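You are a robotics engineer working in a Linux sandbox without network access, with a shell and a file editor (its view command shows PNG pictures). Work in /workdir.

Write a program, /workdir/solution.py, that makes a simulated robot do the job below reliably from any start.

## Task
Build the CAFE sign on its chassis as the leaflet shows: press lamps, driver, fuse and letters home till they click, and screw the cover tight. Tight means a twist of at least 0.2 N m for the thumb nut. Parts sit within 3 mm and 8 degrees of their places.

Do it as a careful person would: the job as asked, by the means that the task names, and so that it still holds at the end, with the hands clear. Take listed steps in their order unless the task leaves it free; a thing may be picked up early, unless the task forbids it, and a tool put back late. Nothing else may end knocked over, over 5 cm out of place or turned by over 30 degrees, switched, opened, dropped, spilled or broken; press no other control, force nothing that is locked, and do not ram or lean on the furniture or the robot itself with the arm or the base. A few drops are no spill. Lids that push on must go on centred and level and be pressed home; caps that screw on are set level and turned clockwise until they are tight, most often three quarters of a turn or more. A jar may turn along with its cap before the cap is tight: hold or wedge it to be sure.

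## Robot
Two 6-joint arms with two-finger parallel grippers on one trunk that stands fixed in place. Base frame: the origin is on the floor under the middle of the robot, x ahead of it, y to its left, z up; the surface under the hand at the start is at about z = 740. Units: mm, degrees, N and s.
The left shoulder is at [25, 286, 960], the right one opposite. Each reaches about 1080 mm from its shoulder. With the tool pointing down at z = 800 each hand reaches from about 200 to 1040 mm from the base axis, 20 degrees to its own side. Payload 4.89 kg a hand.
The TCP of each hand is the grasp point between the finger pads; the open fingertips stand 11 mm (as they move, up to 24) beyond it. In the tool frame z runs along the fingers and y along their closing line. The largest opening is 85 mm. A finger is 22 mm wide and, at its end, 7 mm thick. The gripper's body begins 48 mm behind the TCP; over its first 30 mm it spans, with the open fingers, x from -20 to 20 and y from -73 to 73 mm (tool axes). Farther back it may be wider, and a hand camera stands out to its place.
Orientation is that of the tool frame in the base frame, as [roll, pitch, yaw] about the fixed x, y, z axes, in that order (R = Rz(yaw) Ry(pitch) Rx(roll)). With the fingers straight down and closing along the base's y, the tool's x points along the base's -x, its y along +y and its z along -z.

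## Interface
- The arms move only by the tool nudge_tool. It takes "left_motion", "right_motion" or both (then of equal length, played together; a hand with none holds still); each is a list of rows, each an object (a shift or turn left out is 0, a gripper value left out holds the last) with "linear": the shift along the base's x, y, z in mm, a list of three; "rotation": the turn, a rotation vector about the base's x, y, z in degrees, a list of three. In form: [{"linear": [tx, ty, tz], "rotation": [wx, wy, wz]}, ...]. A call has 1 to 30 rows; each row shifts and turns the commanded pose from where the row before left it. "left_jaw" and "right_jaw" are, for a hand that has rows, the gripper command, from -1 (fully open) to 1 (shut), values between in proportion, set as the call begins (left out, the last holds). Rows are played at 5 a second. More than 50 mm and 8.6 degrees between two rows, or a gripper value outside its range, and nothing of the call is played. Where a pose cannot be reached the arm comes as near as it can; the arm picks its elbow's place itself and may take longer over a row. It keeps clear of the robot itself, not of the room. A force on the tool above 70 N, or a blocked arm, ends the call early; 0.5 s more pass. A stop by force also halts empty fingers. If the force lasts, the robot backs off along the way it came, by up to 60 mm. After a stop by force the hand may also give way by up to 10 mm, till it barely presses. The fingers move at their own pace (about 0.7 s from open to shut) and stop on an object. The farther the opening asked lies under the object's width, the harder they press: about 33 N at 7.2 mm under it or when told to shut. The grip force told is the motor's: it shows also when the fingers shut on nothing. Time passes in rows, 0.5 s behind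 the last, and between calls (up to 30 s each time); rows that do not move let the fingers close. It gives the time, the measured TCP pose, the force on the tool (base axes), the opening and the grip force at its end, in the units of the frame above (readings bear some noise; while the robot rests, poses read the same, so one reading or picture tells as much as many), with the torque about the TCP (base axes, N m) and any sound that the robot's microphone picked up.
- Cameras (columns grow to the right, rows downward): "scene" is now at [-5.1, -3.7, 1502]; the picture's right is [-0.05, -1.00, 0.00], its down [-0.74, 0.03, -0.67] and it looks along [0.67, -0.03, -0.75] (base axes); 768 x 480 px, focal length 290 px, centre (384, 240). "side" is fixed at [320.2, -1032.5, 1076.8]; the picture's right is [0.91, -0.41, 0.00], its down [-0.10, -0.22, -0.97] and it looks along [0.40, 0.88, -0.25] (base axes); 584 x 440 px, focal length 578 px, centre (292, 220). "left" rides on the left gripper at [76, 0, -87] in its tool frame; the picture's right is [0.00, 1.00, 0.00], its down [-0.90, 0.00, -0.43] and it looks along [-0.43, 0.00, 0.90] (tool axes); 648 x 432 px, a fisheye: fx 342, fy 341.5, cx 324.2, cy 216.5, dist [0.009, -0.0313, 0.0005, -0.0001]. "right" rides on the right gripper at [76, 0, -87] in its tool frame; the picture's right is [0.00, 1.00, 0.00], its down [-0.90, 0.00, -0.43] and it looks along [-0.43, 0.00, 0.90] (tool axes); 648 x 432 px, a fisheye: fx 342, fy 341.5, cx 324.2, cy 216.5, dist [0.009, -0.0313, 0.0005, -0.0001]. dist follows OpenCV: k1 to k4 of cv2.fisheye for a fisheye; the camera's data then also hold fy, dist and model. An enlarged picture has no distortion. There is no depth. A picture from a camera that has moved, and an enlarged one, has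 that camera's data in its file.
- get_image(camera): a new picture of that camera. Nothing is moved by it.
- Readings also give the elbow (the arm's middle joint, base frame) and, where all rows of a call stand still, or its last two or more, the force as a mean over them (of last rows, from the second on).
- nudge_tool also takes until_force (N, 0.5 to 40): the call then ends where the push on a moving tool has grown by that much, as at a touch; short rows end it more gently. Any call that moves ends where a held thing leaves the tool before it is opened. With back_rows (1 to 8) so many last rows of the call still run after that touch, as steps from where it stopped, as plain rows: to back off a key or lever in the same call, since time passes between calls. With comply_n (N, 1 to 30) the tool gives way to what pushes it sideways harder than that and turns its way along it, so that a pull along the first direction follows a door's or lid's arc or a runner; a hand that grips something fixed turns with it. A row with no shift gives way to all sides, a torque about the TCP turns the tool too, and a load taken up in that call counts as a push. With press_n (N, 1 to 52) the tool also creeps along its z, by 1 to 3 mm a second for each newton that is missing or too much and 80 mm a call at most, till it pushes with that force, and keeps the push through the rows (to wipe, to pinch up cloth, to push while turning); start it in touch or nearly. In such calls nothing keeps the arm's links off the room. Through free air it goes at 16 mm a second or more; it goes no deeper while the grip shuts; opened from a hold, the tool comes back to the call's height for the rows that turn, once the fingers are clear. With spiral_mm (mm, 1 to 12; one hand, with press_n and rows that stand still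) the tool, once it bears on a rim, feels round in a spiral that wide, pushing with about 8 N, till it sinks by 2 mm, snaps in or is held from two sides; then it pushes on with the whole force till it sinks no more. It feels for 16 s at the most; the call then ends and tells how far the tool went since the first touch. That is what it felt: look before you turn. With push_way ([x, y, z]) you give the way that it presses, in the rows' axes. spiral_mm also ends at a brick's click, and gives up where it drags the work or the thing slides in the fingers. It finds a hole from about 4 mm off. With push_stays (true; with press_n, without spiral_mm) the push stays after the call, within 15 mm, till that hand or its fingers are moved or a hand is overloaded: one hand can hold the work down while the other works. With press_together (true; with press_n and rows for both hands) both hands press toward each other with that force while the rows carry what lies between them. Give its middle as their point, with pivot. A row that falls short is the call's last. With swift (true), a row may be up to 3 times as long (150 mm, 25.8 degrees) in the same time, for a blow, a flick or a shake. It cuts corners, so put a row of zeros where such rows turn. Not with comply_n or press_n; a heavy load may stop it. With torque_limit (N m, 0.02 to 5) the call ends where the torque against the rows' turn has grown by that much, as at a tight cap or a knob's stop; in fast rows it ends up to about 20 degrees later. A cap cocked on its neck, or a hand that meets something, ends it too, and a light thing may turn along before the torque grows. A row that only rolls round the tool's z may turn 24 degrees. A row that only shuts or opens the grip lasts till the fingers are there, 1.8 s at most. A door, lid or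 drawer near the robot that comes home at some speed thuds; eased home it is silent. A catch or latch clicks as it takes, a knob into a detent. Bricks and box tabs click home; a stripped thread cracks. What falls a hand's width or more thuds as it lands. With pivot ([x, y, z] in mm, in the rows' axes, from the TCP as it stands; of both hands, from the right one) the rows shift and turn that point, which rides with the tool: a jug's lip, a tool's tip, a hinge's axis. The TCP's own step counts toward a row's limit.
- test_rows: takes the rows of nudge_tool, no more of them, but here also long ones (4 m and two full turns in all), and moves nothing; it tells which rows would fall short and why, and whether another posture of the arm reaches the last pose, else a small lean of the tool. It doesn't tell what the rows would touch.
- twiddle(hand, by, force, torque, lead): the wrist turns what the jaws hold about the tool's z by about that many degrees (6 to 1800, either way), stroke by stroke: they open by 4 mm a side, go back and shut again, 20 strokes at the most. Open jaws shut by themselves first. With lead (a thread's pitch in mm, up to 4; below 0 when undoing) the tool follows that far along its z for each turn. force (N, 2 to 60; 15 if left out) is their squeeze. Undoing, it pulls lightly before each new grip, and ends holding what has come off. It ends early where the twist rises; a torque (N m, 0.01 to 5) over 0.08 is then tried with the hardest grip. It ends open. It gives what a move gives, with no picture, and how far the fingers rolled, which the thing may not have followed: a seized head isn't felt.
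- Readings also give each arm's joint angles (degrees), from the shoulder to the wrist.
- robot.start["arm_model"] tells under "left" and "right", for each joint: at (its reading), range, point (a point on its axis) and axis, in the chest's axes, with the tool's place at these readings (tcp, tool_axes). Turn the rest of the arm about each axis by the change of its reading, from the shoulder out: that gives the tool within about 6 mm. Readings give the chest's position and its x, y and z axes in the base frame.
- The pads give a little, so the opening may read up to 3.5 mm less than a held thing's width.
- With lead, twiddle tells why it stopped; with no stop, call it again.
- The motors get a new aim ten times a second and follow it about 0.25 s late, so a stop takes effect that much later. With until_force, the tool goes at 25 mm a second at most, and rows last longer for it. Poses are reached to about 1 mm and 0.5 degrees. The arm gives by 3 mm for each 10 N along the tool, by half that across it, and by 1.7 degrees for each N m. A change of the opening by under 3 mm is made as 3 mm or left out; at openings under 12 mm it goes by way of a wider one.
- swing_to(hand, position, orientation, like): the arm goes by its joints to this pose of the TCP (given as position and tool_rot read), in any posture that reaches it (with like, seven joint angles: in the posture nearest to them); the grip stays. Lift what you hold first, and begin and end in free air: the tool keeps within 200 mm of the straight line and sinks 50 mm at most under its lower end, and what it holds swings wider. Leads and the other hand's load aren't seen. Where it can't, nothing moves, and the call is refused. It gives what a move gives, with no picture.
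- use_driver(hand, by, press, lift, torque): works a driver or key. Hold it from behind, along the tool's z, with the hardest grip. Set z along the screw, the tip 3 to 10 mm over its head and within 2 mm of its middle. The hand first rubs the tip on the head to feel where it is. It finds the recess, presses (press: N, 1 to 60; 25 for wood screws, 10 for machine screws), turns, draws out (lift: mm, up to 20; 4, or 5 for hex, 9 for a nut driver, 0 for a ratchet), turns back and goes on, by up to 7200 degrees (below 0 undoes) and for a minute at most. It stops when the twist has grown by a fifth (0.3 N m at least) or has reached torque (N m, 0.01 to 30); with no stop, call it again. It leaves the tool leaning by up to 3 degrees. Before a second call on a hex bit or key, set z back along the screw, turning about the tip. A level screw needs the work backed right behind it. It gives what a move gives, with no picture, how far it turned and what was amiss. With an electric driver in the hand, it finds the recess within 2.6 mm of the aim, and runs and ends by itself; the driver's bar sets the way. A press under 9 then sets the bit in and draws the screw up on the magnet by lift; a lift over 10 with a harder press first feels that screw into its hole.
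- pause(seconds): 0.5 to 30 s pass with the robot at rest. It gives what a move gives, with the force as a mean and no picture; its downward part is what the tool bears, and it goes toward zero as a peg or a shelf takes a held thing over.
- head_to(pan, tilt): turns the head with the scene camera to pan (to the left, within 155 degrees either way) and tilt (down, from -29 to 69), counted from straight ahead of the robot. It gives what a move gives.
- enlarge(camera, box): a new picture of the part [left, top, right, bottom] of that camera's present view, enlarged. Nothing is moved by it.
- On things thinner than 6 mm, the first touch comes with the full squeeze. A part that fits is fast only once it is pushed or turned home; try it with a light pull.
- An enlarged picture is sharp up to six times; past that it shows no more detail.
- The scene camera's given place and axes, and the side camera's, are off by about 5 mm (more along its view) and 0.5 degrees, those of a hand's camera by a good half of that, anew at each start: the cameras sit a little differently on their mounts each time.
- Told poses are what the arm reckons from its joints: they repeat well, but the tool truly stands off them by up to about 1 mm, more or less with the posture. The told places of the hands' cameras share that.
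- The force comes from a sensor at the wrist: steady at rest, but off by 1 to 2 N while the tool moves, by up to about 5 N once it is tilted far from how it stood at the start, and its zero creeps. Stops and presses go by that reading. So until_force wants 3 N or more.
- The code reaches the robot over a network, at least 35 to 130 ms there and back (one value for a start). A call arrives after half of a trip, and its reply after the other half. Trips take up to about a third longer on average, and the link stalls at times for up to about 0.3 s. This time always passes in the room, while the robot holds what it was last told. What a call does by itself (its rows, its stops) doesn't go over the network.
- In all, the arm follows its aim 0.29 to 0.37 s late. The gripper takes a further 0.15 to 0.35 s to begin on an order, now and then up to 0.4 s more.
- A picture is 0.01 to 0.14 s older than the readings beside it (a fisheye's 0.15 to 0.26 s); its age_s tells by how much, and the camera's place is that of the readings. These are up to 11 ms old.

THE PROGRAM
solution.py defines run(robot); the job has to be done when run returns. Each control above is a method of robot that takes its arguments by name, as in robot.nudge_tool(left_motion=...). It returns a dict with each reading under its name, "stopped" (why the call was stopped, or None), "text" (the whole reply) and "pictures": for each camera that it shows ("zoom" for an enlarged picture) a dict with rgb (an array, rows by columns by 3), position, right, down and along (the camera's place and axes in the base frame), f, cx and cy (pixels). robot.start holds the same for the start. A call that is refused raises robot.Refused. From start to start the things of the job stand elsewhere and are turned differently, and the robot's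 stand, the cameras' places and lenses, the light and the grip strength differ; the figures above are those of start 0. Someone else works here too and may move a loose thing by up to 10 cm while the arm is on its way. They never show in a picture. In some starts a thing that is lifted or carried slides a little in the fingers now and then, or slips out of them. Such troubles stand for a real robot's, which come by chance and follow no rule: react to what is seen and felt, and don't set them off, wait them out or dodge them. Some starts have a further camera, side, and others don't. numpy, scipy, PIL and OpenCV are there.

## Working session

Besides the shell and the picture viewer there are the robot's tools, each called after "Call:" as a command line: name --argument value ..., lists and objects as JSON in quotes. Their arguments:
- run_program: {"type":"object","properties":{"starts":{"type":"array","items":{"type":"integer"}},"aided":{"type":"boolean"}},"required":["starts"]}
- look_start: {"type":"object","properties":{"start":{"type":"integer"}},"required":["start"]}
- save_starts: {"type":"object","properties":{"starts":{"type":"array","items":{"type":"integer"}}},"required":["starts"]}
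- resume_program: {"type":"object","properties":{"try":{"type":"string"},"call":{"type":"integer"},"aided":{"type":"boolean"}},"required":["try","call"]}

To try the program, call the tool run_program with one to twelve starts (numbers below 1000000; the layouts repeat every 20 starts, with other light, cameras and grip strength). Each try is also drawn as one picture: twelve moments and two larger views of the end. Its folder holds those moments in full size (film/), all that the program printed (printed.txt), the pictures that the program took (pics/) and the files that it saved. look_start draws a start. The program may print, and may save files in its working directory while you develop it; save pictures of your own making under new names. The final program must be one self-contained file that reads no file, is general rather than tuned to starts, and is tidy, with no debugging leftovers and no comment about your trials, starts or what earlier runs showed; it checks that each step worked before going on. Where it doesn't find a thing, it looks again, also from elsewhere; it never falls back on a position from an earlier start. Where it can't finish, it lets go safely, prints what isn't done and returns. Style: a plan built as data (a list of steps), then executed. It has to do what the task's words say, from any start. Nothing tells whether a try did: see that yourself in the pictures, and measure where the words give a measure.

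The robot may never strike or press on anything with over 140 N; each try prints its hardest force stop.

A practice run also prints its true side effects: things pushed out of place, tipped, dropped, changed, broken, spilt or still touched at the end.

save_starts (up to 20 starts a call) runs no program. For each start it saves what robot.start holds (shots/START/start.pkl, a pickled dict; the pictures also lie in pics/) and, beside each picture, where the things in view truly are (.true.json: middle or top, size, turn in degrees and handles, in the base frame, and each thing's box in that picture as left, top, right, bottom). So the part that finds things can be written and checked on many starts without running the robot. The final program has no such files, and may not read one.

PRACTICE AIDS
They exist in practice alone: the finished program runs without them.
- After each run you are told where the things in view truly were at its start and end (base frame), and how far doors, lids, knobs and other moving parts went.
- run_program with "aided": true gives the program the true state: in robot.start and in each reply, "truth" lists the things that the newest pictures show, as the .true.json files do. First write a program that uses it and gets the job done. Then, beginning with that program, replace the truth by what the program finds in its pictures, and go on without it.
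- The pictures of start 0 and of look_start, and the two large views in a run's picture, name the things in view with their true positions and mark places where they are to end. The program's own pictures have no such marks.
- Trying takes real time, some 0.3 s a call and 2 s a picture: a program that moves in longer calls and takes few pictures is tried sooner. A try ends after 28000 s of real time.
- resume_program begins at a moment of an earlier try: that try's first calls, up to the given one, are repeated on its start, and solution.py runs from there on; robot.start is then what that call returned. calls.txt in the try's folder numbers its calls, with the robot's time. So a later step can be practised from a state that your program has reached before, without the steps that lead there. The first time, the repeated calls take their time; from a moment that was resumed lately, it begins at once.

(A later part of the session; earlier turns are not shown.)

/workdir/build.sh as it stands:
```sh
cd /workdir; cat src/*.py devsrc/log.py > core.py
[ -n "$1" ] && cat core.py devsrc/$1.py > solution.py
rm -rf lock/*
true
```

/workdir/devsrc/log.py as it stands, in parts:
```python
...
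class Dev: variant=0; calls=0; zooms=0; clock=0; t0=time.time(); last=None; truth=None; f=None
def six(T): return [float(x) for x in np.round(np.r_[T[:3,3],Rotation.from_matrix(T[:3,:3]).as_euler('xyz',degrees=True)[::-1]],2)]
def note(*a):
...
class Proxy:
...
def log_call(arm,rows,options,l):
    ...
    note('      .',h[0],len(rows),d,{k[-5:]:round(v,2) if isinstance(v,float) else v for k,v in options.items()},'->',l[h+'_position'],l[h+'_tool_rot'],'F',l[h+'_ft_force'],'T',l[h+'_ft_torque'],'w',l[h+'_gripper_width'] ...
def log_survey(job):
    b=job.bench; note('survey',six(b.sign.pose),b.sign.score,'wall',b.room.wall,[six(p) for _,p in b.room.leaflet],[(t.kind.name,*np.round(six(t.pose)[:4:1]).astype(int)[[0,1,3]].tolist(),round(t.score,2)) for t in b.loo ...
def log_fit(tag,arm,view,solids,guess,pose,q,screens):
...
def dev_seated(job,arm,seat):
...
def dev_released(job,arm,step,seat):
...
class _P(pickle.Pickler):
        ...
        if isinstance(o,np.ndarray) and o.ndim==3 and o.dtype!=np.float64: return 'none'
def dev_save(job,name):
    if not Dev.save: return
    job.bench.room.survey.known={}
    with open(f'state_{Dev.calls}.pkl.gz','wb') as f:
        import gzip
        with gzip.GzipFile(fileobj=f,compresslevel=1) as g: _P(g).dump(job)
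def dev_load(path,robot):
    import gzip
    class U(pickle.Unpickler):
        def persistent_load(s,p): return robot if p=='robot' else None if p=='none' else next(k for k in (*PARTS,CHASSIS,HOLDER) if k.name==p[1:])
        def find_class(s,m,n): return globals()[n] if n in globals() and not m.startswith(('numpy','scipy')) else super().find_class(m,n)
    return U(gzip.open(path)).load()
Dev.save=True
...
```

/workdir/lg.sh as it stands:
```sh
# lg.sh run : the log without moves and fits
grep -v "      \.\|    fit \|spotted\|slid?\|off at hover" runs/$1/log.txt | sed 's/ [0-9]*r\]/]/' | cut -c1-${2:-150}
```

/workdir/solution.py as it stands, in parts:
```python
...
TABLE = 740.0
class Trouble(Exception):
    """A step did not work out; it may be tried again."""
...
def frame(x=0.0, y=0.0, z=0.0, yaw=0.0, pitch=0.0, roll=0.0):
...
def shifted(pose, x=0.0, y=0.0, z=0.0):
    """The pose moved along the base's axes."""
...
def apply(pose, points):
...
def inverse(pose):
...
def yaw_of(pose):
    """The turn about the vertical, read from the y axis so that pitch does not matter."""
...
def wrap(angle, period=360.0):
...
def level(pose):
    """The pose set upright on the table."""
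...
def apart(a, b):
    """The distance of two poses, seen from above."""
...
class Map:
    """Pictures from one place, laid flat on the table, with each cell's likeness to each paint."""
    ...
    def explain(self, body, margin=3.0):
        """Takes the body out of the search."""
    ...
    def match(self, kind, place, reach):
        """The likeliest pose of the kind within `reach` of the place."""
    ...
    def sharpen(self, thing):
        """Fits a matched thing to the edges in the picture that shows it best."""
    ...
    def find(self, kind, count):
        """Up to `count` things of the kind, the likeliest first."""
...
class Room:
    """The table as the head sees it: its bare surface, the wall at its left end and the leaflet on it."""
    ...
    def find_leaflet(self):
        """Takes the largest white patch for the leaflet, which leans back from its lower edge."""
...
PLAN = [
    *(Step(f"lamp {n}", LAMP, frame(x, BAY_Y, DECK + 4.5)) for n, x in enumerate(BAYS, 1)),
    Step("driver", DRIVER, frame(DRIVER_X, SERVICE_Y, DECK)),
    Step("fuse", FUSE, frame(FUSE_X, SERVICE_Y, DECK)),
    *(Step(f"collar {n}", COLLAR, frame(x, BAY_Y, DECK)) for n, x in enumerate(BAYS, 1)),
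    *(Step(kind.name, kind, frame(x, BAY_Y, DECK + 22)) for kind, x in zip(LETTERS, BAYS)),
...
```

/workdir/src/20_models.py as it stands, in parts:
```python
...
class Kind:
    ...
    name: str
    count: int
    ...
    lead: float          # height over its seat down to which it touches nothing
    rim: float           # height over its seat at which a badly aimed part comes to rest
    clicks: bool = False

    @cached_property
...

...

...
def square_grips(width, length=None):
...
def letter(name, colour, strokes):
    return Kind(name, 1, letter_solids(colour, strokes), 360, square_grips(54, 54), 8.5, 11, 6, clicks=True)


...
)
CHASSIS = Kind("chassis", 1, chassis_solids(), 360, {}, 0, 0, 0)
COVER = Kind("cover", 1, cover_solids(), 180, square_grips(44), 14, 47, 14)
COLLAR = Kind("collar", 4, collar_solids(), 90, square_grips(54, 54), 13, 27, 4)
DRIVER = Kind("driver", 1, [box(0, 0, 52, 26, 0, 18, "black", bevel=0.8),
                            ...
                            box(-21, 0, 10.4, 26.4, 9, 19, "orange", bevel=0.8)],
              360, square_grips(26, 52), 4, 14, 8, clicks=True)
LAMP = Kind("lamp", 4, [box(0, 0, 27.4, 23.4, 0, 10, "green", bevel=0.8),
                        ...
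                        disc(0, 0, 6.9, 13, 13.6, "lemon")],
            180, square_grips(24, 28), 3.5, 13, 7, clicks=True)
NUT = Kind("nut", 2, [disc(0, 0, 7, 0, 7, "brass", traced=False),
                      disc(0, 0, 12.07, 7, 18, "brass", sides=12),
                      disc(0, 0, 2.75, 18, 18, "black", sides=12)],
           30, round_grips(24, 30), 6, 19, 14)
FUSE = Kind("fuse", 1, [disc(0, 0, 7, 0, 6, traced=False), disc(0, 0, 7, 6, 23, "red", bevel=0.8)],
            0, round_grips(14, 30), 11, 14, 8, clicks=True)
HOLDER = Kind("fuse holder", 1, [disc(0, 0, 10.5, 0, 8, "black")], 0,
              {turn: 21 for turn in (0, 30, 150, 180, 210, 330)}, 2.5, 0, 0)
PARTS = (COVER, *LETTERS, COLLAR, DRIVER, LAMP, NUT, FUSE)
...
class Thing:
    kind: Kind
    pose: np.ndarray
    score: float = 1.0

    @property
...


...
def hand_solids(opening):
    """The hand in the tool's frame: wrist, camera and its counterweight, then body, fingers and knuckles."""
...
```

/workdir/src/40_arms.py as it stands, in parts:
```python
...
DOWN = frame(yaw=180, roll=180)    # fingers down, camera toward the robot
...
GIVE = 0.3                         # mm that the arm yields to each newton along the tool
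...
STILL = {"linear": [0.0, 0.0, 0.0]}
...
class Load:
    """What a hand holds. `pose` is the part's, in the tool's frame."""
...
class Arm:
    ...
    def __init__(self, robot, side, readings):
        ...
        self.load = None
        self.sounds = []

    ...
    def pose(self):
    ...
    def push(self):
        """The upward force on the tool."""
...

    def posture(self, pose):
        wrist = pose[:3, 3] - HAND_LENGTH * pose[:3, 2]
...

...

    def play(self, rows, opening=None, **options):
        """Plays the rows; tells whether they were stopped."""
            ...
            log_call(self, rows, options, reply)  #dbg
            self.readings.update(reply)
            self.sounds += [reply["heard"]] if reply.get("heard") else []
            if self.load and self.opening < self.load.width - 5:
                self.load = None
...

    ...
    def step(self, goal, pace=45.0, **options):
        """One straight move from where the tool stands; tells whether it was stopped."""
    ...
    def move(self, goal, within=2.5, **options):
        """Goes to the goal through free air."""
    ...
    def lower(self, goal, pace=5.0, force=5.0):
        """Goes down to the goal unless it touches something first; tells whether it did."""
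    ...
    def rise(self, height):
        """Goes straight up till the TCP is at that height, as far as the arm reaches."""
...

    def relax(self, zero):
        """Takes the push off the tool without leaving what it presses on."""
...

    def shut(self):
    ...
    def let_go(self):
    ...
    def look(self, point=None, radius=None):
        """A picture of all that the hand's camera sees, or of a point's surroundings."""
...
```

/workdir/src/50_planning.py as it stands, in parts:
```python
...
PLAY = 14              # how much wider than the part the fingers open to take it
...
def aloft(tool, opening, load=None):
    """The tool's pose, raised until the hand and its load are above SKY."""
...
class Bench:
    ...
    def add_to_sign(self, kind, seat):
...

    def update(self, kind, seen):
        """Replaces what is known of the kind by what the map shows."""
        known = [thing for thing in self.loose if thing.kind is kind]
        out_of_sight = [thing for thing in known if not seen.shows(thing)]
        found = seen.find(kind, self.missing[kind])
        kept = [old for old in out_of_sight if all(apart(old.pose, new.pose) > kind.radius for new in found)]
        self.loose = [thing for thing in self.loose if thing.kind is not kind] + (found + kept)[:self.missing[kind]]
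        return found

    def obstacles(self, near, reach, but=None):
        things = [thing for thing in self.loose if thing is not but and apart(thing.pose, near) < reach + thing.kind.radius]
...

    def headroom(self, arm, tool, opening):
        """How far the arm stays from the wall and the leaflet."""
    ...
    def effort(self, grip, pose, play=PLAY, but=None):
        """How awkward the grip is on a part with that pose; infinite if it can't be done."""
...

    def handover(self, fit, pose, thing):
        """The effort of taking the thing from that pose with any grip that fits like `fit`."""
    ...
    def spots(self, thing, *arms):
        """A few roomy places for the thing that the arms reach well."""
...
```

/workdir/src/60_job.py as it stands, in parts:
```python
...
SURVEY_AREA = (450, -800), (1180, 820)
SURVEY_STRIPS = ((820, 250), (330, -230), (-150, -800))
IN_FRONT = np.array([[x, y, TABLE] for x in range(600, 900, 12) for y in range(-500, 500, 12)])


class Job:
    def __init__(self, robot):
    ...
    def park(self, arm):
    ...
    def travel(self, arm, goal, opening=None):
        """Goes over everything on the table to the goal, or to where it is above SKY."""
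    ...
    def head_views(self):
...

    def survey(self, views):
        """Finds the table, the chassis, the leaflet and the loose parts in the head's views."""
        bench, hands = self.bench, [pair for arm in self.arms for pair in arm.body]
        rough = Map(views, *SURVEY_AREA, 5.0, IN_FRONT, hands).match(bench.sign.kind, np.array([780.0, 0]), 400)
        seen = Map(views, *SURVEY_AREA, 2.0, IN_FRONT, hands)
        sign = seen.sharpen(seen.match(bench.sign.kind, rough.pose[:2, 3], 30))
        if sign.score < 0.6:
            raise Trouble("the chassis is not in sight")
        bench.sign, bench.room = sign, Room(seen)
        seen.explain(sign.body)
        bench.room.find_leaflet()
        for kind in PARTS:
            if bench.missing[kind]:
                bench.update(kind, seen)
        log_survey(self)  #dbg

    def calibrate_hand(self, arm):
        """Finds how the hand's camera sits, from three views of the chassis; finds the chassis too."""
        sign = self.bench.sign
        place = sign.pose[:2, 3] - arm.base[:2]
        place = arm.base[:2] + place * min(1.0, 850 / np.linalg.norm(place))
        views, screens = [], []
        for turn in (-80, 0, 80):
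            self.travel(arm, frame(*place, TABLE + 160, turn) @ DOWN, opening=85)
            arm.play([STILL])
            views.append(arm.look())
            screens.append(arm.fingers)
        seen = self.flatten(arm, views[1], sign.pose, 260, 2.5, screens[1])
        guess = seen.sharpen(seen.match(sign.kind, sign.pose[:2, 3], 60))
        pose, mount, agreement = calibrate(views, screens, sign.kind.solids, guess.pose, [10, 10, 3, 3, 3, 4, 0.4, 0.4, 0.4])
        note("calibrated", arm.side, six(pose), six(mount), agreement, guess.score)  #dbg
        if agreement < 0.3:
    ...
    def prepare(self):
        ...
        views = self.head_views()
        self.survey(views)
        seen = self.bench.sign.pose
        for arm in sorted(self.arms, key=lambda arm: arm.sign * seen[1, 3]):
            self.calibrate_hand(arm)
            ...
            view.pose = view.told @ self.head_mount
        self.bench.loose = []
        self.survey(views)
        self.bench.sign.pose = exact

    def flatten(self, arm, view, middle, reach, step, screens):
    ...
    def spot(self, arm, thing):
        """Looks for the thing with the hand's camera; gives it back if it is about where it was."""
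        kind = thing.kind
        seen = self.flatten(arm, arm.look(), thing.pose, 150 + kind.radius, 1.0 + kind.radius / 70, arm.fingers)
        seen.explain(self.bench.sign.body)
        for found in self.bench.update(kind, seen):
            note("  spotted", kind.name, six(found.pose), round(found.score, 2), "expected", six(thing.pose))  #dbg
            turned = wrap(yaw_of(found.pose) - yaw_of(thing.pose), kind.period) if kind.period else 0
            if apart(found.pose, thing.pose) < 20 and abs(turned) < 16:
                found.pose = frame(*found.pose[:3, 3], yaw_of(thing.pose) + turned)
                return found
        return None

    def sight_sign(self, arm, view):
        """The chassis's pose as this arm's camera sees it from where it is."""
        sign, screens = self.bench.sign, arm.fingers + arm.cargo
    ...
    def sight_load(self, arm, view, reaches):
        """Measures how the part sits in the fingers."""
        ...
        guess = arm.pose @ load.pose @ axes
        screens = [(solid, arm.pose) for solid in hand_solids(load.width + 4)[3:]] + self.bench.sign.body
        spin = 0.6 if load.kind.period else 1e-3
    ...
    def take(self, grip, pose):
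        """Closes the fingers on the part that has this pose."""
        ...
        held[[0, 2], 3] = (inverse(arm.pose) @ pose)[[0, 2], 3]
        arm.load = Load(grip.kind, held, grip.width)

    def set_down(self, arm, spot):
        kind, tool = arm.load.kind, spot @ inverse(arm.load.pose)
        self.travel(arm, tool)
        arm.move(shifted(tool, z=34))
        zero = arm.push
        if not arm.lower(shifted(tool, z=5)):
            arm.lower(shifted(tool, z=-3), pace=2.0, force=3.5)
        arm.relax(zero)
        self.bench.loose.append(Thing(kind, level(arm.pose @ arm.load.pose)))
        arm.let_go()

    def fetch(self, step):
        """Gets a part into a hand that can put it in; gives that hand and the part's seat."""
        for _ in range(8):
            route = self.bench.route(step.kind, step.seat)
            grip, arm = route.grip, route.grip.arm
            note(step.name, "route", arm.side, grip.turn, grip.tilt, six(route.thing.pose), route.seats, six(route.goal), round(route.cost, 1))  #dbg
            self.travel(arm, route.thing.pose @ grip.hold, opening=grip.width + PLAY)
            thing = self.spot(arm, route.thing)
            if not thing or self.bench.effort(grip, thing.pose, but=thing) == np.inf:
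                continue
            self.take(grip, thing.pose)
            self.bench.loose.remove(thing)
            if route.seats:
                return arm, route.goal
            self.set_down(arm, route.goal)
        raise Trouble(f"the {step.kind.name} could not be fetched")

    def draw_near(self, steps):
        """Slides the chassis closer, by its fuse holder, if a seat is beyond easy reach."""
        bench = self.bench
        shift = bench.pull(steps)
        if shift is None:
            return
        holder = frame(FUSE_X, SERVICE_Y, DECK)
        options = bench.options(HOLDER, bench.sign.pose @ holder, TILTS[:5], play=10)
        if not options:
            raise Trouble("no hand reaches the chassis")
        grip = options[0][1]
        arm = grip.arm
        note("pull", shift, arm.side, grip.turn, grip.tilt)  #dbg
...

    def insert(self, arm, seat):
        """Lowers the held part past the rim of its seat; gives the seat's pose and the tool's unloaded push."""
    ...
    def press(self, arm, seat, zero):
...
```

View /workdir/v/a.png

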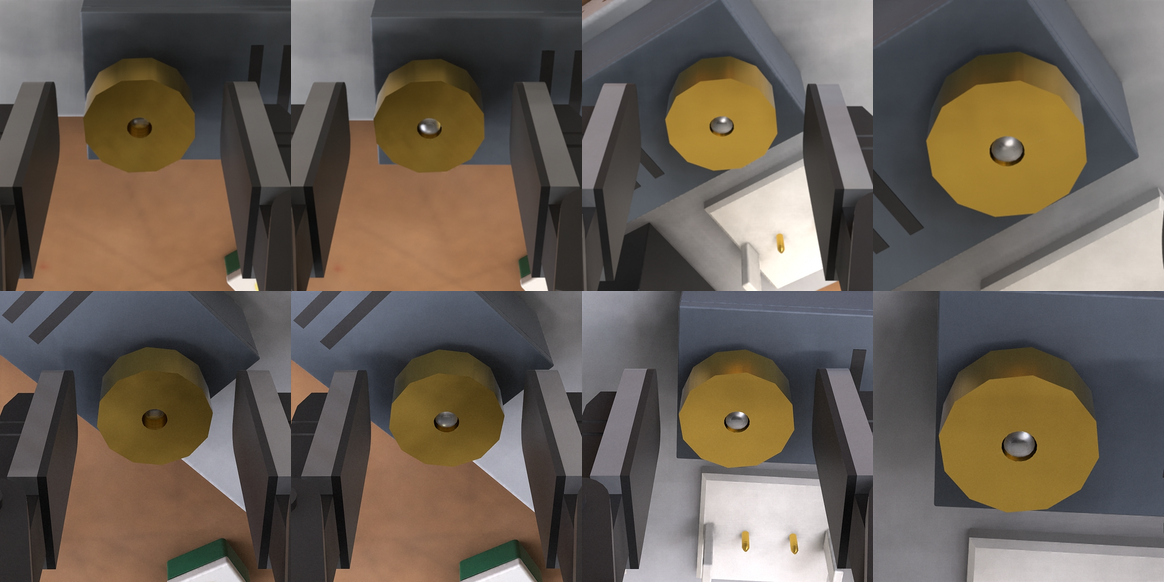

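```bash
cd /workdir
python3 - <<'E'
s=open('src/20_models.py').read()
s=s.replace("""    rim: float           # height over its seat at which a badly aimed part comes to rest
    clicks""","""    rim: float           # height over its seat at which a badly aimed part comes to rest
    push: float          # the force that brings it in
    clicks""")
s=s.replace("8.5, 11, 6, clicks=True)","8.5, 11, 6, 28, clicks=True)")
s=s.replace("360, {}, 0, 0, 0)","360, {}, 0, 0, 0, 0)")
s=s.replace("square_grips(44), 14, 47, 14)","square_grips(44), 14, 47, 14, 10)")
s=s.replace("13, 27, 4)","13, 27, 4, 9)")
s=s.replace("4, 14, 8, clicks=True)","4, 14, 8, 20, clicks=True)")
s=s.replace("3.5, 13, 7, clicks=True)","3.5, 13, 7.5, 22, clicks=True)")
s=s.replace("6, 19, 14)","6, 19, 14, 8)")
s=s.replace("11, 14, 8, clicks=True)","11, 14, 8, 18, clicks=True)")
s=s.replace("2.5, 0, 0)","2.5, 0, 0, 0)")
open('src/20_models.py','w').write(s)

s=open('src/40_arms.py').read()
s=s.replace('''    kind: Kind
    pose: np.ndarray
    width: float
''','''    grip: "Grip"
    pose: np.ndarray

    @property
    def kind(self):
        return self.grip.kind
''')
s=s.replace("self.load.width - 5","self.load.grip.width - 5")
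s=s.replace('''            self.readings.update(reply)
            self.sounds += [reply["heard"]] if reply.get("heard") else []
            if self.load''','''            self.read(reply)
            if self.load''')
s=s.replace('''    def play(self, rows''','''    def read(self, reply):
        self.readings.update(reply)
        self.clicked |= any(sound in str(reply.get("heard")) for sound in ("snap", "click"))

    def play(self, rows''')
s=s.replace("self.sounds = []","self.clicked = False")
s=s.replace('''    def relax(self''','''    def press(self, force, depth):
        """Pushes down with that force, following what gives way by up to `depth`."""
        self.lower(shifted(self.pose, z=-depth - GIVE * force), pace=1.0, force=force)

    def relax(self''')
open('src/40_arms.py','w').write(s)

s=open('src/50_planning.py').read()
a=s.index("    def update(self"); b=s.index("    def obstacles(")
s=s[:a]+'''    def update(self, kind, seen):
        """Takes in what the map shows of the kind. Things that should have shown, and did not, go first."""
        known = sorted((thing for thing in self.loose if thing.kind is kind), key=seen.shows)
        found = seen.find(kind, self.missing[kind])
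        kept = [old for old in known if all(apart(old.pose, new.pose) > kind.radius for new in found)]
        self.loose = [thing for thing in self.loose if thing.kind is not kind] + (found + kept)[:self.missing[kind]]
        return found

'''+s[b:]
s=s.replace('''    def handover(self''','''    def resting_places(self, grip, thing):
        """Poses on the table in which the grip can leave the thing."""
        for spot in self.spots(thing, grip.arm):
            poses = [frame(*spot, TABLE, yaw) for yaw in range(0, 360, 45)]
            efforts = [self.effort(grip, pose) for pose in poses]
            if min(efforts) < np.inf:
                yield poses[np.argmin(efforts)]

    def handover(self''')
open('src/50_planning.py','w').write(s)

s=open('src/60_job.py').read()
s=s.replace("hand_solids(load.width + 4)","hand_solids(load.grip.width + 4)")
s=s.replace("arm.load = Load(grip.kind, held, grip.width)","arm.load = Load(grip, held)")
a=s.index("    def survey(self"); b=s.index("    def calibrate_hand")
s=s[:a]+'''    def survey(self, views):
        """Finds the table, the chassis, the leaflet and the loose parts in the head's views."""
        bench, hands = self.bench, [pair for arm in self.arms for pair in arm.body]
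        rough = Map(views, *SURVEY_AREA, 5.0, IN_FRONT, hands).match(bench.sign.kind, np.array([780.0, 0]), 400)
        seen = Map(views, *SURVEY_AREA, 2.0, IN_FRONT, hands)
        sign = seen.sharpen(seen.match(bench.sign.kind, rough.pose[:2, 3], 30))
        if sign.score < 0.55:
            raise Trouble("the chassis is not in sight")
        if apart(sign.pose, bench.sign.pose) > 8 or abs(wrap(yaw_of(sign.pose) - yaw_of(bench.sign.pose))) > 5:
            bench.sign = sign
        bench.room, bench.loose = Room(seen), []
        seen.explain(sign.body)
        bench.room.find_leaflet()
        for kind in PARTS:
            if bench.missing[kind]:
                bench.update(kind, seen)
        log_survey(self, sign)  #dbg

    def sweep(self, kind):
        """Looks over the table with the hands' cameras till a part of the kind turns up."""
        bench = self.bench
        for x, y in LOOKOUTS:
            arm, place = self.arms[int(y < 0)], frame(x, y, TABLE + 210) @ DOWN
            if bench.headroom(arm, place, 85) > 10:
                self.travel(arm, place, opening=85)
                seen = self.flatten(arm, arm.look(), shifted(place, x=100), 260, 1.0 + kind.radius / 50, arm.fingers)
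                seen.explain(bench.sign.body)
                if bench.update(kind, seen):
                    return

'''+s[b:]
s=s.replace('''        self.bench.loose = []
        self.survey(views)
        self.bench.sign.pose = exact
''','''        self.survey(views)
        self.bench.sign.pose = exact
''')
s=s.replace('''class Job:''','''class Job:''').replace('''range(-500, 500, 12)])
''','''range(-500, 500, 12)])
LOOKOUTS = ((760, 150), (760, 420), (520, 420), (520, 150), (520, -150), (520, -480), (760, -480), (760, -150))
PITCH, TIGHT = 0.8, 0.3    # of the studs' thread; the twist given to the nuts in N m
''')
a=s.index("    def set_down(self"); b=s.index("    def draw_near(")
s=s[:a]+'''    def set_down(self, arm, spot):
        kind, tool = arm.load.kind, spot @ inverse(arm.load.pose)
        self.travel(arm, tool)
        arm.move(shifted(tool, z=34))
        zero = arm.push
        if arm.lower(shifted(tool, z=7)):
            raise Trouble(f"something lies where the {kind.name} was to be set down")
        arm.lower(shifted(tool, z=-5), pace=2.0, force=3.5)
        arm.relax(zero)
        self.bench.loose.append(Thing(kind, level(arm.pose @ arm.load.pose)))
        arm.let_go()

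    def put_away(self, arm):
        """Leaves what the hand holds on a free spot of the table."""
        for spot in self.bench.resting_places(arm.load.grip, Thing(arm.load.kind, arm.pose @ arm.load.pose)):
            try:
                return self.set_down(arm, spot)
            except Trouble:
                if not arm.load:
                    return

    def fetch(self, step):
        """Gets a part into a hand that can put it in; gives that hand and the part's seat."""
        bench = self.bench
        for _ in range(8):
            if not any(thing.kind is step.kind for thing in bench.loose):
                self.sweep(step.kind)
            route = bench.route(step.kind, step.seat)
            grip, arm = route.grip, route.grip.arm
            note(step.name, "route", arm.side, grip.turn, grip.tilt, six(route.thing.pose), route.seats, six(route.goal), round(route.cost, 1))  #dbg
            self.travel(arm, route.thing.pose @ grip.hold, opening=grip.width + PLAY)
            thing = self.spot(arm, route.thing)
            if not thing or bench.effort(grip, thing.pose, but=thing) == np.inf:
                continue
            self.take(grip, thing.pose)
            bench.loose.remove(thing)
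            if route.seats:
                return arm, route.goal
            self.set_down(arm, route.goal)
        raise Trouble(f"the {step.kind.name} could not be fetched")

'''+s[b:]
s=s.replace('''        seen.explain(self.bench.sign.body)
        for found in self.bench.update(kind, seen):
''','''        seen.explain(self.bench.sign.body)
        self.bench.loose.remove(thing)
        for found in self.bench.update(kind, seen):
''')
s=s.replace('''                return found
        return None
''','''                return found
        if sum(other.kind is kind for other in self.bench.loose) < known:
            raise Trouble(f"the {kind.name} is gone from its place")
        return None
''').replace('''        kind = thing.kind
        seen = self.flatten''','''        kind, known = thing.kind, sum(other.kind is thing.kind for other in self.bench.loose)
        seen = self.flatten''')
a=s.index("    def insert(self")
s=s[:a]+'''    def aim(self, arm, seat, sign):
        """Lines the held part up just over its seat; gives the chassis's pose as seen from there."""
        load, kind = arm.load, arm.load.kind
        hover = shifted(sign @ seat @ inverse(load.pose), z=kind.lead + 3)
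        if arm.pose[2, 3] > hover[2, 3] + 8:
            if apart(arm.pose, hover) > 3:
                arm.move(shifted(hover, z=arm.pose[2, 3] - hover[2, 3]))
            arm.lower(hover)
        sign = self.sight_sign(arm, arm.look())
        middle = apply(arm.pose @ load.pose, [0, 0, kind.height / 2])
        self.sight_load(arm, arm.look(middle, min(kind.radius + 8, 70)), (2, 1, 0.6))
        note("  off at hover", six(inverse(sign @ seat) @ arm.pose @ load.pose))  #dbg
        arm.move(shifted(sign @ seat @ inverse(load.pose), z=kind.lead), within=0.8, pace=5.0)
        return sign

    def insert(self, arm, seat):
        """Pushes the held part past the rim of its seat; gives the tool's goal and its unloaded push."""
        load, kind = arm.load, arm.load.kind
        self.travel(arm, self.bench.sign.pose @ seat @ inverse(load.pose))
        view = arm.look()
        sign = self.sight_sign(arm, view)
        self.sight_load(arm, view, (4, 2, 1))
        for attempt in range(6):
            sign = self.aim(arm, seat, sign)
            goal, zero = sign @ seat @ inverse(load.pose), arm.push
            arm.clicked = False
            if kind.lead < kind.rim + 10 or not arm.lower(shifted(goal, z=kind.rim + 3), pace=3.0, force=4.0):
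                arm.lower(shifted(goal, z=-1.5), pace=1.5, force=3.5)
            note("  touched at", six(inverse(sign @ seat) @ arm.pose @ load.pose))  #dbg
            if arm.over(goal) < kind.rim + 4:
                arm.press(kind.push, max(arm.over(goal), 0) + 2)
                arm.relax(zero)
                note("  pushed to", six(inverse(sign @ seat) @ arm.pose @ load.pose), arm.clicked)  #dbg
                if attempt >= 2 and not arm.clicked and arm.over(goal) > 0.58 * kind.rim:
                    arm.play([STILL] * 2, press_n=kind.push, spiral_mm=3)
                    note("  felt", six(inverse(sign @ seat) @ arm.pose @ load.pose), arm.clicked)  #dbg
            if arm.over(goal) < 0.58 * kind.rim or kind.clicks and arm.clicked:
                return goal, zero
            arm.rise(goal[2, 3] + kind.lead + 3)
        raise Trouble(f"the {kind.name} does not go into its seat")

    def press_home(self, arm, goal, zero):
        """Presses harder till the part has clicked, if it is one that does, and checks how deep it sits."""
        kind = arm.load.kind
        for force in (30, 38, 45):
            if kind.clicks and not arm.clicked:
                arm.press(force, max(arm.over(goal), 0) + 2)
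                arm.relax(zero)
                note("  pressed", force, arm.over(goal), arm.clicked)  #dbg
        if not (arm.clicked if kind.clicks else arm.over(goal) < 2.5):
            raise Trouble(f"the {kind.name} does not go home")

    def screw(self, arm):
        """Runs the held nut down its stud and tightens it."""
        arm.play([{"rotation": [0, 0, -15]}] * 4, press_n=6)
        arm.load, turned = None, 60
        for _ in range(6):
            reply = self.robot.twiddle(hand=arm.side, by=1800, lead=PITCH, torque=TIGHT)
            log_call(arm, [STILL], {}, reply)  #dbg
            arm.read(reply)
            turned += reply["fingers rolled"]
            if "twist" in str(reply["stopped"]):
                note("  tight after", turned)  #dbg
                dev_torque(arm)  #dbg
                return
        raise Trouble("the nut does not come tight")

    def fit(self, step):
        arm, seat = self.fetch(step)
        goal, zero = self.insert(arm, seat)
        if step.kind is NUT:
            self.screw(arm)
        else:
            self.press_home(arm, goal, zero)
        dev_seated(self, arm, seat)  #dbg
        self.bench.add_to_sign(step.kind, seat)
        arm.let_go()
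        arm.rise(aloft(arm.pose, arm.opening)[2, 3])
        dev_released(self, arm, step, seat)  #dbg

    # ------------------------------------------------------------ the whole job

    def clear_hands(self):
        for arm in self.arms:
            if arm.load:
                self.put_away(arm)
        for arm in self.arms:
            self.park(arm)

    def persist(self, action, attempts=5):
        """Does the action; after trouble, frees the hands, takes a fresh look and tries again."""
        for attempt in range(attempts):
            try:
                if attempt:
                    self.clear_hands()
                    self.survey(self.head_views())
                return action()
            except (Trouble, self.robot.Refused) as trouble:
                print(f"trouble: {trouble}")
                note("TROUBLE", trouble)  #dbg
        raise Trouble("out of attempts")

    def build(self, plan):
        """Carries out the plan; gives the steps that are left undone."""
        todo = list(plan)
        try:
            self.persist(self.prepare)
            while todo:
                self.persist(lambda: (self.draw_near(todo), self.fit(todo[0])))
                todo.pop(0)
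        except Trouble:
            pass
        self.persist(self.clear_hands)
        return todo
'''
open('src/60_job.py','w').write(s)
s=open('src/40_arms.py').read()
s=s.replace('''    def posture(self, pose):''','''    def over(self, goal):
        """How far the tool is above the goal."""
        return self.pose[2, 3] - goal[2, 3]

    def posture(self, pose):''')
open('src/40_arms.py','w').write(s)
s=open('devsrc/log.py').read()
s=s.replace("def log_survey(job):\n    b=job.bench; note('survey',six(b.sign.pose),b.sign.score,","def log_survey(job,sign):\n    b=job.bench; note('survey',six(sign.pose),sign.score,")
s+='''
def dev_torque(arm):
    if not DEEP: return
    arm.shut(); t0=arm.twist; y0=yaw_of(arm.pose); out=[]
    for i in range(8):
        arm.play([{'rotation':[0,0,-1.5]},STILL]); out.append((round(wrap(yaw_of(arm.pose)-y0),1),round(arm.twist-t0,2)))
        if abs(arm.twist-t0)>0.3: break
    note('  TORQUE',out)
'''
open('devsrc/log.py','w').write(s)
E
cat > devsrc/full.py <<'E'
DEEP=True
def run(robot):
    job=Job(Proxy(robot))
    try:
        left=job.build(PLAN); print('left',[s.name for s in left])
    except Exception: note(traceback.format_exc()); print(traceback.format_exc()[-500:])
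    print(Dev.clock,round(time.time()-Dev.t0))
E
sh build.sh full; python3 -m pyflakes solution.py 2>/dev/null | head; python3 -c "import ast;ast.parse(open('solution.py').read())"; grep -n "width" src/60_job.py src/40_arms.py | cut -c1-150
```

```text
src/60_job.py:160:        screens = [(solid, arm.pose) for solid in hand_solids(load.grip.width + 4)[3:]] + self.bench.sign.body
src/60_job.py:180:        if abs(arm.opening - grip.width) > 3.5:
src/60_job.py:181:            arm.play([STILL], opening=grip.width + PLAY)
src/60_job.py:217:            self.travel(arm, route.thing.pose @ grip.hold, opening=grip.width + PLAY)
src/60_job.py:241:        self.travel(arm, bench.sign.pose @ holder @ grip.hold, opening=grip.width + 10)
src/40_arms.py:53:        return self.readings[self.side + "_gripper_width"]
src/40_arms.py:126:            if self.load and self.opening < self.load.grip.width - 5:
```

```bash
cd /workdir && python3 - <<'E'
s=open('src/60_job.py').read()
s=s.replace('''            while todo:
                self.persist(lambda: (self.draw_near(todo), self.fit(todo[0])))
''','''            self.persist(lambda: self.draw_near(todo))
            while todo:
                self.persist(lambda: self.fit(todo[0]))
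''')
open('src/60_job.py','w').write(s)
E
sh build.sh full
```

```text
(no output)
```

Call:
run_program --starts '[101,102,103,105]'

```text
start 101: the program ran to its end; ended at 93 s after 63 calls; force stops 0; side effects: none; picture: runs/012_start101/film.png
truly, at the start (base frame, mm): sign chassis middle [824.0, -50.0, 772.0], turned 116.0 degrees; driver cover middle [675.0, 303.0, 754.0], turned 110.0 degrees; letter collar middle [771.0, 258.0, 754.0], turned -74.0 degrees; letter collar middle [921.0, 170.0, 754.0], turned -157.0 degrees; letter collar middle [767.0, 424.0, 754.0], turned -107.0 degrees; letter collar middle [904.0, 284.0, 754.0], turned -142.0 degrees; lamp module middle [766.0, 181.0, 748.0], turned 72.0 degrees; letter face middle [890.0, -415.0, 750.0], turned -114.0 degrees; lamp module middle [584.0, 47.0, 748.0], turned -75.0 degrees; letter face middle [663.0, -462.0, 750.0], turned 128.0 degrees; lamp module middle [650.0, -87.0, 748.0], turned 88.0 degrees; letter face middle [611.0, -195.0, 750.0], turned -42.0 degrees; lamp module middle [590.0, -125.0, 748.0], turned 6.0 degrees; letter face middle [778.0, -296.0, 750.0], turned 21.0 degrees; lamp driver middle [676.0, -356.0, 749.0], turned -107.0 degrees; fuse cartridge middle [597.0, -364.0, 751.0], turned 25.0 degrees
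truly, at the end (base frame, mm): sign chassis middle [824.0, -50.0, 772.0], turned 116.0 degrees; driver cover middle [675.0, 303.0, 754.0], turned 110.0 degrees; letter collar middle [771.0, 258.0, 754.0], turned -74.0 degrees; letter collar middle [921.0, 170.0, 754.0], turned -157.0 degrees; letter collar middle [767.0, 424.0, 754.0], turned -107.0 degrees; letter collar middle [904.0, 284.0, 754.0], turned -142.0 degrees; lamp module middle [766.0, 181.0, 748.0], turned 72.0 degrees; letter face middle [890.0, -415.0, 750.0], turned -114.0 degrees; lamp module middle [584.0, 47.0, 748.0], turned -75.0 degrees; letter face middle [663.0, -462.0, 750.0], turned 128.0 degrees; lamp module middle [844.0, -160.0, 775.0], turned -63.0 degrees; letter face middle [611.0, -195.0, 750.0], turned -42.0 degrees; lamp module middle [590.0, -125.0, 748.0], turned 6.0 degrees; letter face middle [778.0, -296.0, 750.0], turned 21.0 degrees; lamp driver middle [676.0, -356.0, 749.0], turned -107.0 degrees; fuse cartridge middle [597.0, -364.0, 751.0], turned 25.0 degrees
solution.py:1483: FutureWarning: GzipFile was opened for writing, but this will change in future Python releases.  Specify the mode argument for opening it for writing.
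  with gzip.GzipFile(fileobj=f,compresslevel=1) as g: _P(g).dump(job)
 step, seat)  #dbg
    ~~~~~~~~~~~~^^^^^^^^^^^^^^^^^^^^^^^
  File "solution.py", line 1470, in dev_released
    note('DONE',step.name); dev_save(job,step.name)
                            ~~~~~~~~^^^^^^^^^^^^^^^
  File "solution.py", line 1483, in dev_save
    with gzip.GzipFile(fileobj=f,compresslevel=1) as g: _P(g).dump(job)
                                                        ~~~~~~~~~~^^^^^
_pickle.PicklingError: Can't pickle <class '<run_path>.Job'>: import of module '<run_path>' failed

92.2 122

start 102: the program ran to its end; ended at 80 s after 57 calls; force stops 0; side effects: none; picture: runs/012_start102/film.png
truly, at the start (base frame, mm): sign chassis middle [788.0, -104.0, 772.0], turned -90.0 degrees; driver cover middle [825.0, 222.0, 754.0], turned -87.0 degrees; letter collar middle [748.0, 193.0, 754.0], turned -174.0 degrees; letter collar middle [928.0, 130.0, 754.0], turned 22.0 degrees; letter collar middle [1028.0, 192.0, 754.0], turned 6.0 degrees; letter collar middle [638.0, 289.0, 754.0], turned 19.0 degrees; lamp module middle [678.0, 144.0, 748.0], turned 73.0 degrees; letter face middle [927.0, -113.0, 750.0], turned -130.0 degrees; lamp module middle [617.0, -39.0, 748.0], turned -26.0 degrees; letter face middle [969.0, -377.0, 750.0], turned 180.0 degrees; lamp module middle [680.0, 68.0, 748.0], turned 105.0 degrees; letter face middle [734.0, -381.0, 750.0], turned -15.0 degrees; lamp module middle [657.0, -347.0, 748.0], turned 11.0 degrees; letter face middle [849.0, -379.0, 750.0], turned 111.0 degrees; lamp driver middle [631.0, -113.0, 749.0], turned -28.0 degrees; fuse cartridge middle [666.0, -35.0, 751.0], turned -112.0 degrees
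truly, at the end (base frame, mm): sign chassis middle [788.0, -104.0, 772.0], turned -90.0 degrees; driver cover middle [825.0, 222.0, 754.0], turned -87.0 degrees; letter collar middle [748.0, 193.0, 754.0], turned -174.0 degrees; letter collar middle [928.0, 130.0, 754.0], turned 22.0 degrees; letter collar middle [1028.0, 192.0, 754.0], turned 6.0 degrees; letter collar middle [638.0, 289.0, 754.0], turned 19.0 degrees; lamp module middle [678.0, 144.0, 748.0], turned 73.0 degrees; letter face middle [927.0, -113.0, 750.0], turned -130.0 degrees; lamp module middle [820.0, 4.0, 775.0], turned -90.0 degrees; letter face middle [969.0, -377.0, 750.0], turned 180.0 degrees; lamp module middle [680.0, 68.0, 748.0], turned 105.0 degrees; letter face middle [734.0, -381.0, 750.0], turned -15.0 degrees; lamp module middle [657.0, -347.0, 748.0], turned 11.0 degrees; letter face middle [849.0, -379.0, 750.0], turned 111.0 degrees; lamp driver middle [631.0, -113.0, 749.0], turned -28.0 degrees; fuse cartridge middle [666.0, -35.0, 751.0], turned -112.0 degrees
solution.py:1483: FutureWarning: GzipFile was opened for writing, but this will change in future Python releases.  Specify the mode argument for opening it for writing.
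  with gzip.GzipFile(fileobj=f,compresslevel=1) as g: _P(g).dump(job)
 step, seat)  #dbg
    ~~~~~~~~~~~~^^^^^^^^^^^^^^^^^^^^^^^
  File "solution.py", line 1470, in dev_released
    note('DONE',step.name); dev_save(job,step.name)
                            ~~~~~~~~^^^^^^^^^^^^^^^
  File "solution.py", line 1483, in dev_save
    with gzip.GzipFile(fileobj=f,compresslevel=1) as g: _P(g).dump(job)
                                                        ~~~~~~~~~~^^^^^
_pickle.PicklingError: Can't pickle <class '<run_path>.Job'>: import of module '<run_path>' failed

79.8 100

start 103: the program ran to its end; ended at 76 s after 51 calls; force stops 0; side effects: none; picture: runs/012_start103/film.png
truly, at the start (base frame, mm): sign chassis middle [816.0, 1.0, 772.0], turned -84.0 degrees; driver cover middle [641.0, 285.0, 754.0], turned -32.0 degrees; letter collar middle [982.0, 198.0, 754.0], turned -146.0 degrees; letter collar middle [790.0, 403.0, 754.0], turned 44.0 degrees; letter collar middle [763.0, 211.0, 754.0], turned -92.0 degrees; letter collar middle [850.0, 255.0, 754.0], turned 52.0 degrees; lamp module middle [664.0, 3.0, 748.0], turned 163.0 degrees; letter face middle [829.0, -248.0, 750.0], turned -138.0 degrees; lamp module middle [691.0, 133.0, 748.0], turned 94.0 degrees; letter face middle [665.0, -140.0, 750.0], turned 180.0 degrees; lamp module middle [622.0, 377.0, 748.0], turned -61.0 degrees; letter face middle [595.0, -259.0, 750.0], turned 1.0 degrees; lamp module middle [654.0, 199.0, 748.0], turned -156.0 degrees; letter face middle [769.0, -357.0, 750.0], turned -73.0 degrees; lamp driver middle [564.0, 120.0, 749.0], turned 41.0 degrees; fuse cartridge middle [769.0, -467.0, 751.0], turned -177.0 degrees
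truly, at the end (base frame, mm): sign chassis middle [816.0, 1.0, 772.0], turned -84.0 degrees; driver cover middle [641.0, 285.0, 754.0], turned -32.0 degrees; letter collar middle [982.0, 198.0, 754.0], turned -146.0 degrees; letter collar middle [790.0, 403.0, 754.0], turned 44.0 degrees; letter collar middle [763.0, 211.0, 754.0], turned -92.0 degrees; letter collar middle [850.0, 255.0, 754.0], turned 52.0 degrees; lamp module middle [835.0, 112.0, 775.0], turned 97.0 degrees; letter face middle [829.0, -248.0, 750.0], turned -138.0 degrees; lamp module middle [691.0, 133.0, 748.0], turned 94.0 degrees; letter face middle [665.0, -140.0, 750.0], turned 180.0 degrees; lamp module middle [622.0, 377.0, 748.0], turned -61.0 degrees; letter face middle [595.0, -259.0, 750.0], turned 1.0 degrees; lamp module middle [654.0, 199.0, 748.0], turned -156.0 degrees; letter face middle [769.0, -357.0, 750.0], turned -73.0 degrees; lamp driver middle [564.0, 120.0, 749.0], turned 41.0 degrees; fuse cartridge middle [769.0, -467.0, 751.0], turned -177.0 degrees
solution.py:1483: FutureWarning: GzipFile was opened for writing, but this will change in future Python releases.  Specify the mode argument for opening it for writing.
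  with gzip.GzipFile(fileobj=f,compresslevel=1) as g: _P(g).dump(job)
 step, seat)  #dbg
    ~~~~~~~~~~~~^^^^^^^^^^^^^^^^^^^^^^^
  File "solution.py", line 1470, in dev_released
    note('DONE',step.name); dev_save(job,step.name)
                            ~~~~~~~~^^^^^^^^^^^^^^^
  File "solution.py", line 1483, in dev_save
    with gzip.GzipFile(fileobj=f,compresslevel=1) as g: _P(g).dump(job)
                                                        ~~~~~~~~~~^^^^^
_pickle.PicklingError: Can't pickle <class '<run_path>.Job'>: import of module '<run_path>' failed

75.9 94

start 105: the program ran to its end; ended at 79 s after 55 calls; force stops 0; side effects: none; picture: runs/012_start105/film.png
truly, at the start (base frame, mm): sign chassis middle [745.0, 0.0, 772.0], turned -90.0 degrees; driver cover middle [952.0, 319.0, 754.0], turned -94.0 degrees; letter collar middle [651.0, 324.0, 754.0], turned -103.0 degrees; letter collar middle [748.0, 403.0, 754.0], turned -21.0 degrees; letter collar middle [680.0, 213.0, 754.0], turned -55.0 degrees; letter collar middle [563.0, 200.0, 754.0], turned 174.0 degrees; lamp module middle [642.0, -150.0, 748.0], turned 49.0 degrees; letter face middle [870.0, -132.0, 750.0], turned -36.0 degrees; lamp module middle [867.0, -61.0, 748.0], turned 103.0 degrees; letter face middle [614.0, 92.0, 750.0], turned 91.0 degrees; lamp module middle [597.0, -72.0, 748.0], turned -150.0 degrees; letter face middle [710.0, -298.0, 750.0], turned 8.0 degrees; lamp module middle [635.0, -11.0, 748.0], turned -120.0 degrees; letter face middle [1001.0, -308.0, 750.0], turned -145.0 degrees; lamp driver middle [783.0, -306.0, 749.0], turned -87.0 degrees; fuse cartridge middle [540.0, -146.0, 751.0], turned -92.0 degrees
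truly, at the end (base frame, mm): sign chassis middle [745.0, 0.0, 772.0], turned -90.0 degrees; driver cover middle [952.0, 319.0, 754.0], turned -94.0 degrees; letter collar middle [651.0, 324.0, 754.0], turned -103.0 degrees; letter collar middle [748.0, 403.0, 754.0], turned -21.0 degrees; letter collar middle [680.0, 213.0, 754.0], turned -55.0 degrees; letter collar middle [563.0, 200.0, 754.0], turned 174.0 degrees; lamp module middle [642.0, -150.0, 748.0], turned 49.0 degrees; letter face middle [870.0, -132.0, 750.0], turned -36.0 degrees; lamp module middle [867.0, -61.0, 748.0], turned 103.0 degrees; letter face middle [614.0, 92.0, 750.0], turned 91.0 degrees; lamp module middle [776.0, 108.0, 775.0], turned 90.0 degrees; letter face middle [710.0, -298.0, 750.0], turned 8.0 degrees; lamp module middle [635.0, -11.0, 748.0], turned -120.0 degrees; letter face middle [1001.0, -308.0, 750.0], turned -145.0 degrees; lamp driver middle [783.0, -306.0, 749.0], turned -87.0 degrees; fuse cartridge middle [540.0, -146.0, 751.0], turned -92.0 degrees
solution.py:1483: FutureWarning: GzipFile was opened for writing, but this will change in future Python releases.  Specify the mode argument for opening it for writing.
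  with gzip.GzipFile(fileobj=f,compresslevel=1) as g: _P(g).dump(job)
 step, seat)  #dbg
    ~~~~~~~~~~~~^^^^^^^^^^^^^^^^^^^^^^^
  File "solution.py", line 1470, in dev_released
    note('DONE',step.name); dev_save(job,step.name)
                            ~~~~~~~~^^^^^^^^^^^^^^^
  File "solution.py", line 1483, in dev_save
    with gzip.GzipFile(fileobj=f,compresslevel=1) as g: _P(g).dump(job)
                                                        ~~~~~~~~~~^^^^^
_pickle.PicklingError: Can't pickle <class '<run_path>.Job'>: import of module '<run_path>' failed

78.6 104
```

```bash
cd /workdir && python3 - <<'E'
s=open('devsrc/log.py').read()
a=s.index("def dev_save"); b=s.index("def dev_load")
s=s[:a]+'''def dev_save(job,name):
    if not Dev.save: return
    try:
        import gzip,types
        if Job.__module__ not in sys.modules or not hasattr(sys.modules[Job.__module__],'Job'):
            m=types.ModuleType('devmod'); m.__dict__.update({k:v for k,v in globals().items() if not k.startswith('__')}); sys.modules['devmod']=m
            for v in list(globals().values()):
                if isinstance(v,type) and v.__module__==Proxy.__module__ and v is not Proxy: v.__module__='devmod'
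        job.bench.room.survey.known={}
        with gzip.open(f'state_{Dev.calls}.gz','wb',compresslevel=1) as g: _P(g).dump(job)
    except Exception as e: note('save failed',repr(e))
'''+s[b:]
open('devsrc/log.py','w').write(s)
E
sh build.sh full; for s in 101 102 103 105; do sh lg.sh 012_start$s | sed -n '5,12p' | grep "^\["; done
```

```text
[26 41s] lamp 1 route right 0 0 [651.38, -88.22, 740.0, 89.03, 0.0, 0.0] True [-108.0, 30.0, 26.5, 180.0, 0.0, 0.0] 3.4
[39 62s]   touched at [-0.22, 0.73, 10.68, -0.01, 0.03, 0.12]
[40 66s]   pushed to [-0.18, 0.82, 10.68, -0.01, 0.03, 0.12] False
[45 70s]   touched at [0.45, -0.04, 9.75, -0.05, -0.21, -0.16]
[47 74s]   pushed to [0.58, 0.23, 9.65, -0.05, -0.21, -0.16] False
[54 79s]   touched at [-0.16, 0.76, 10.47, 0.01, 0.17, 0.42]
[56 83s]   pushed to [-0.24, 0.81, 10.37, 0.01, -0.23, 0.22] False
[57 90s]   felt [-1.31, -0.61, 3.17, -0.08, -0.13, -0.18] True
[26 38s] lamp 1 route left 180 0 [615.41, -44.19, 740.0, 156.7, 0.0, 0.0] True [-108.0, 30.0, 26.5, -180.0, 0.0, 0.0] 3.0
[41 63s]   touched at [0.83, -0.54, 8.5, -0.03, -0.12, 0.27]
[42 67s]   pushed to [-0.72, -0.05, 7.6, -0.03, -0.02, 0.27] False
[47 70s]   touched at [1.12, -0.14, 8.2, -0.1, 0.05, -0.23]
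[51 77s]   pushed to [1.04, -1.3, 0.3, -0.1, 0.05, -0.33] True
[53 77s]   SEATED lamp [1.24, -0.87, 0.95, -0.24, 0.09, -0.33]
[57 80s] DONE lamp 1
[57 80s] Traceback (most recent call last):
[26 39s] lamp 1 route left 180 0 [660.52, 2.17, 740.0, 162.47, 0.0, 0.0] True [-108.0, 30.0, 26.5, -180.0, 0.0, 0.0] 3.0
[41 66s]   touched at [1.09, -0.72, 7.86, -0.0, -0.45, -0.1]
[45 73s]   pushed to [0.84, -1.37, 0.55, -0.0, -0.05, -0.21] True
[47 73s]   SEATED lamp [1.19, -1.17, 0.65, 0.03, 0.05, -0.22]
[51 76s] DONE lamp 1
[51 76s] Traceback (most recent call last):
[26 39s] lamp 1 route left 0 0 [595.73, -66.37, 740.0, 28.02, 0.0, 0.0] True [-108.0, 30.0, 26.5, 0.0, 0.0, 0.0] 3.3
[39 61s]   touched at [-0.59, -0.03, 7.71, -0.14, 0.33, -0.32]
[40 64s]   pushed to [-0.69, 0.16, 7.62, 0.06, 0.33, -0.12] False
[45 68s]   touched at [-1.01, -0.09, 7.88, 0.07, -0.2, -0.1]
[49 75s]   pushed to [-0.96, 1.01, 0.09, 0.07, 0.1, 0.3] True
[51 75s]   SEATED lamp [-1.06, 0.87, 0.53, 0.06, 0.04, 0.3]
[55 79s] DONE lamp 1
[55 79s] Traceback (most recent call last):
```

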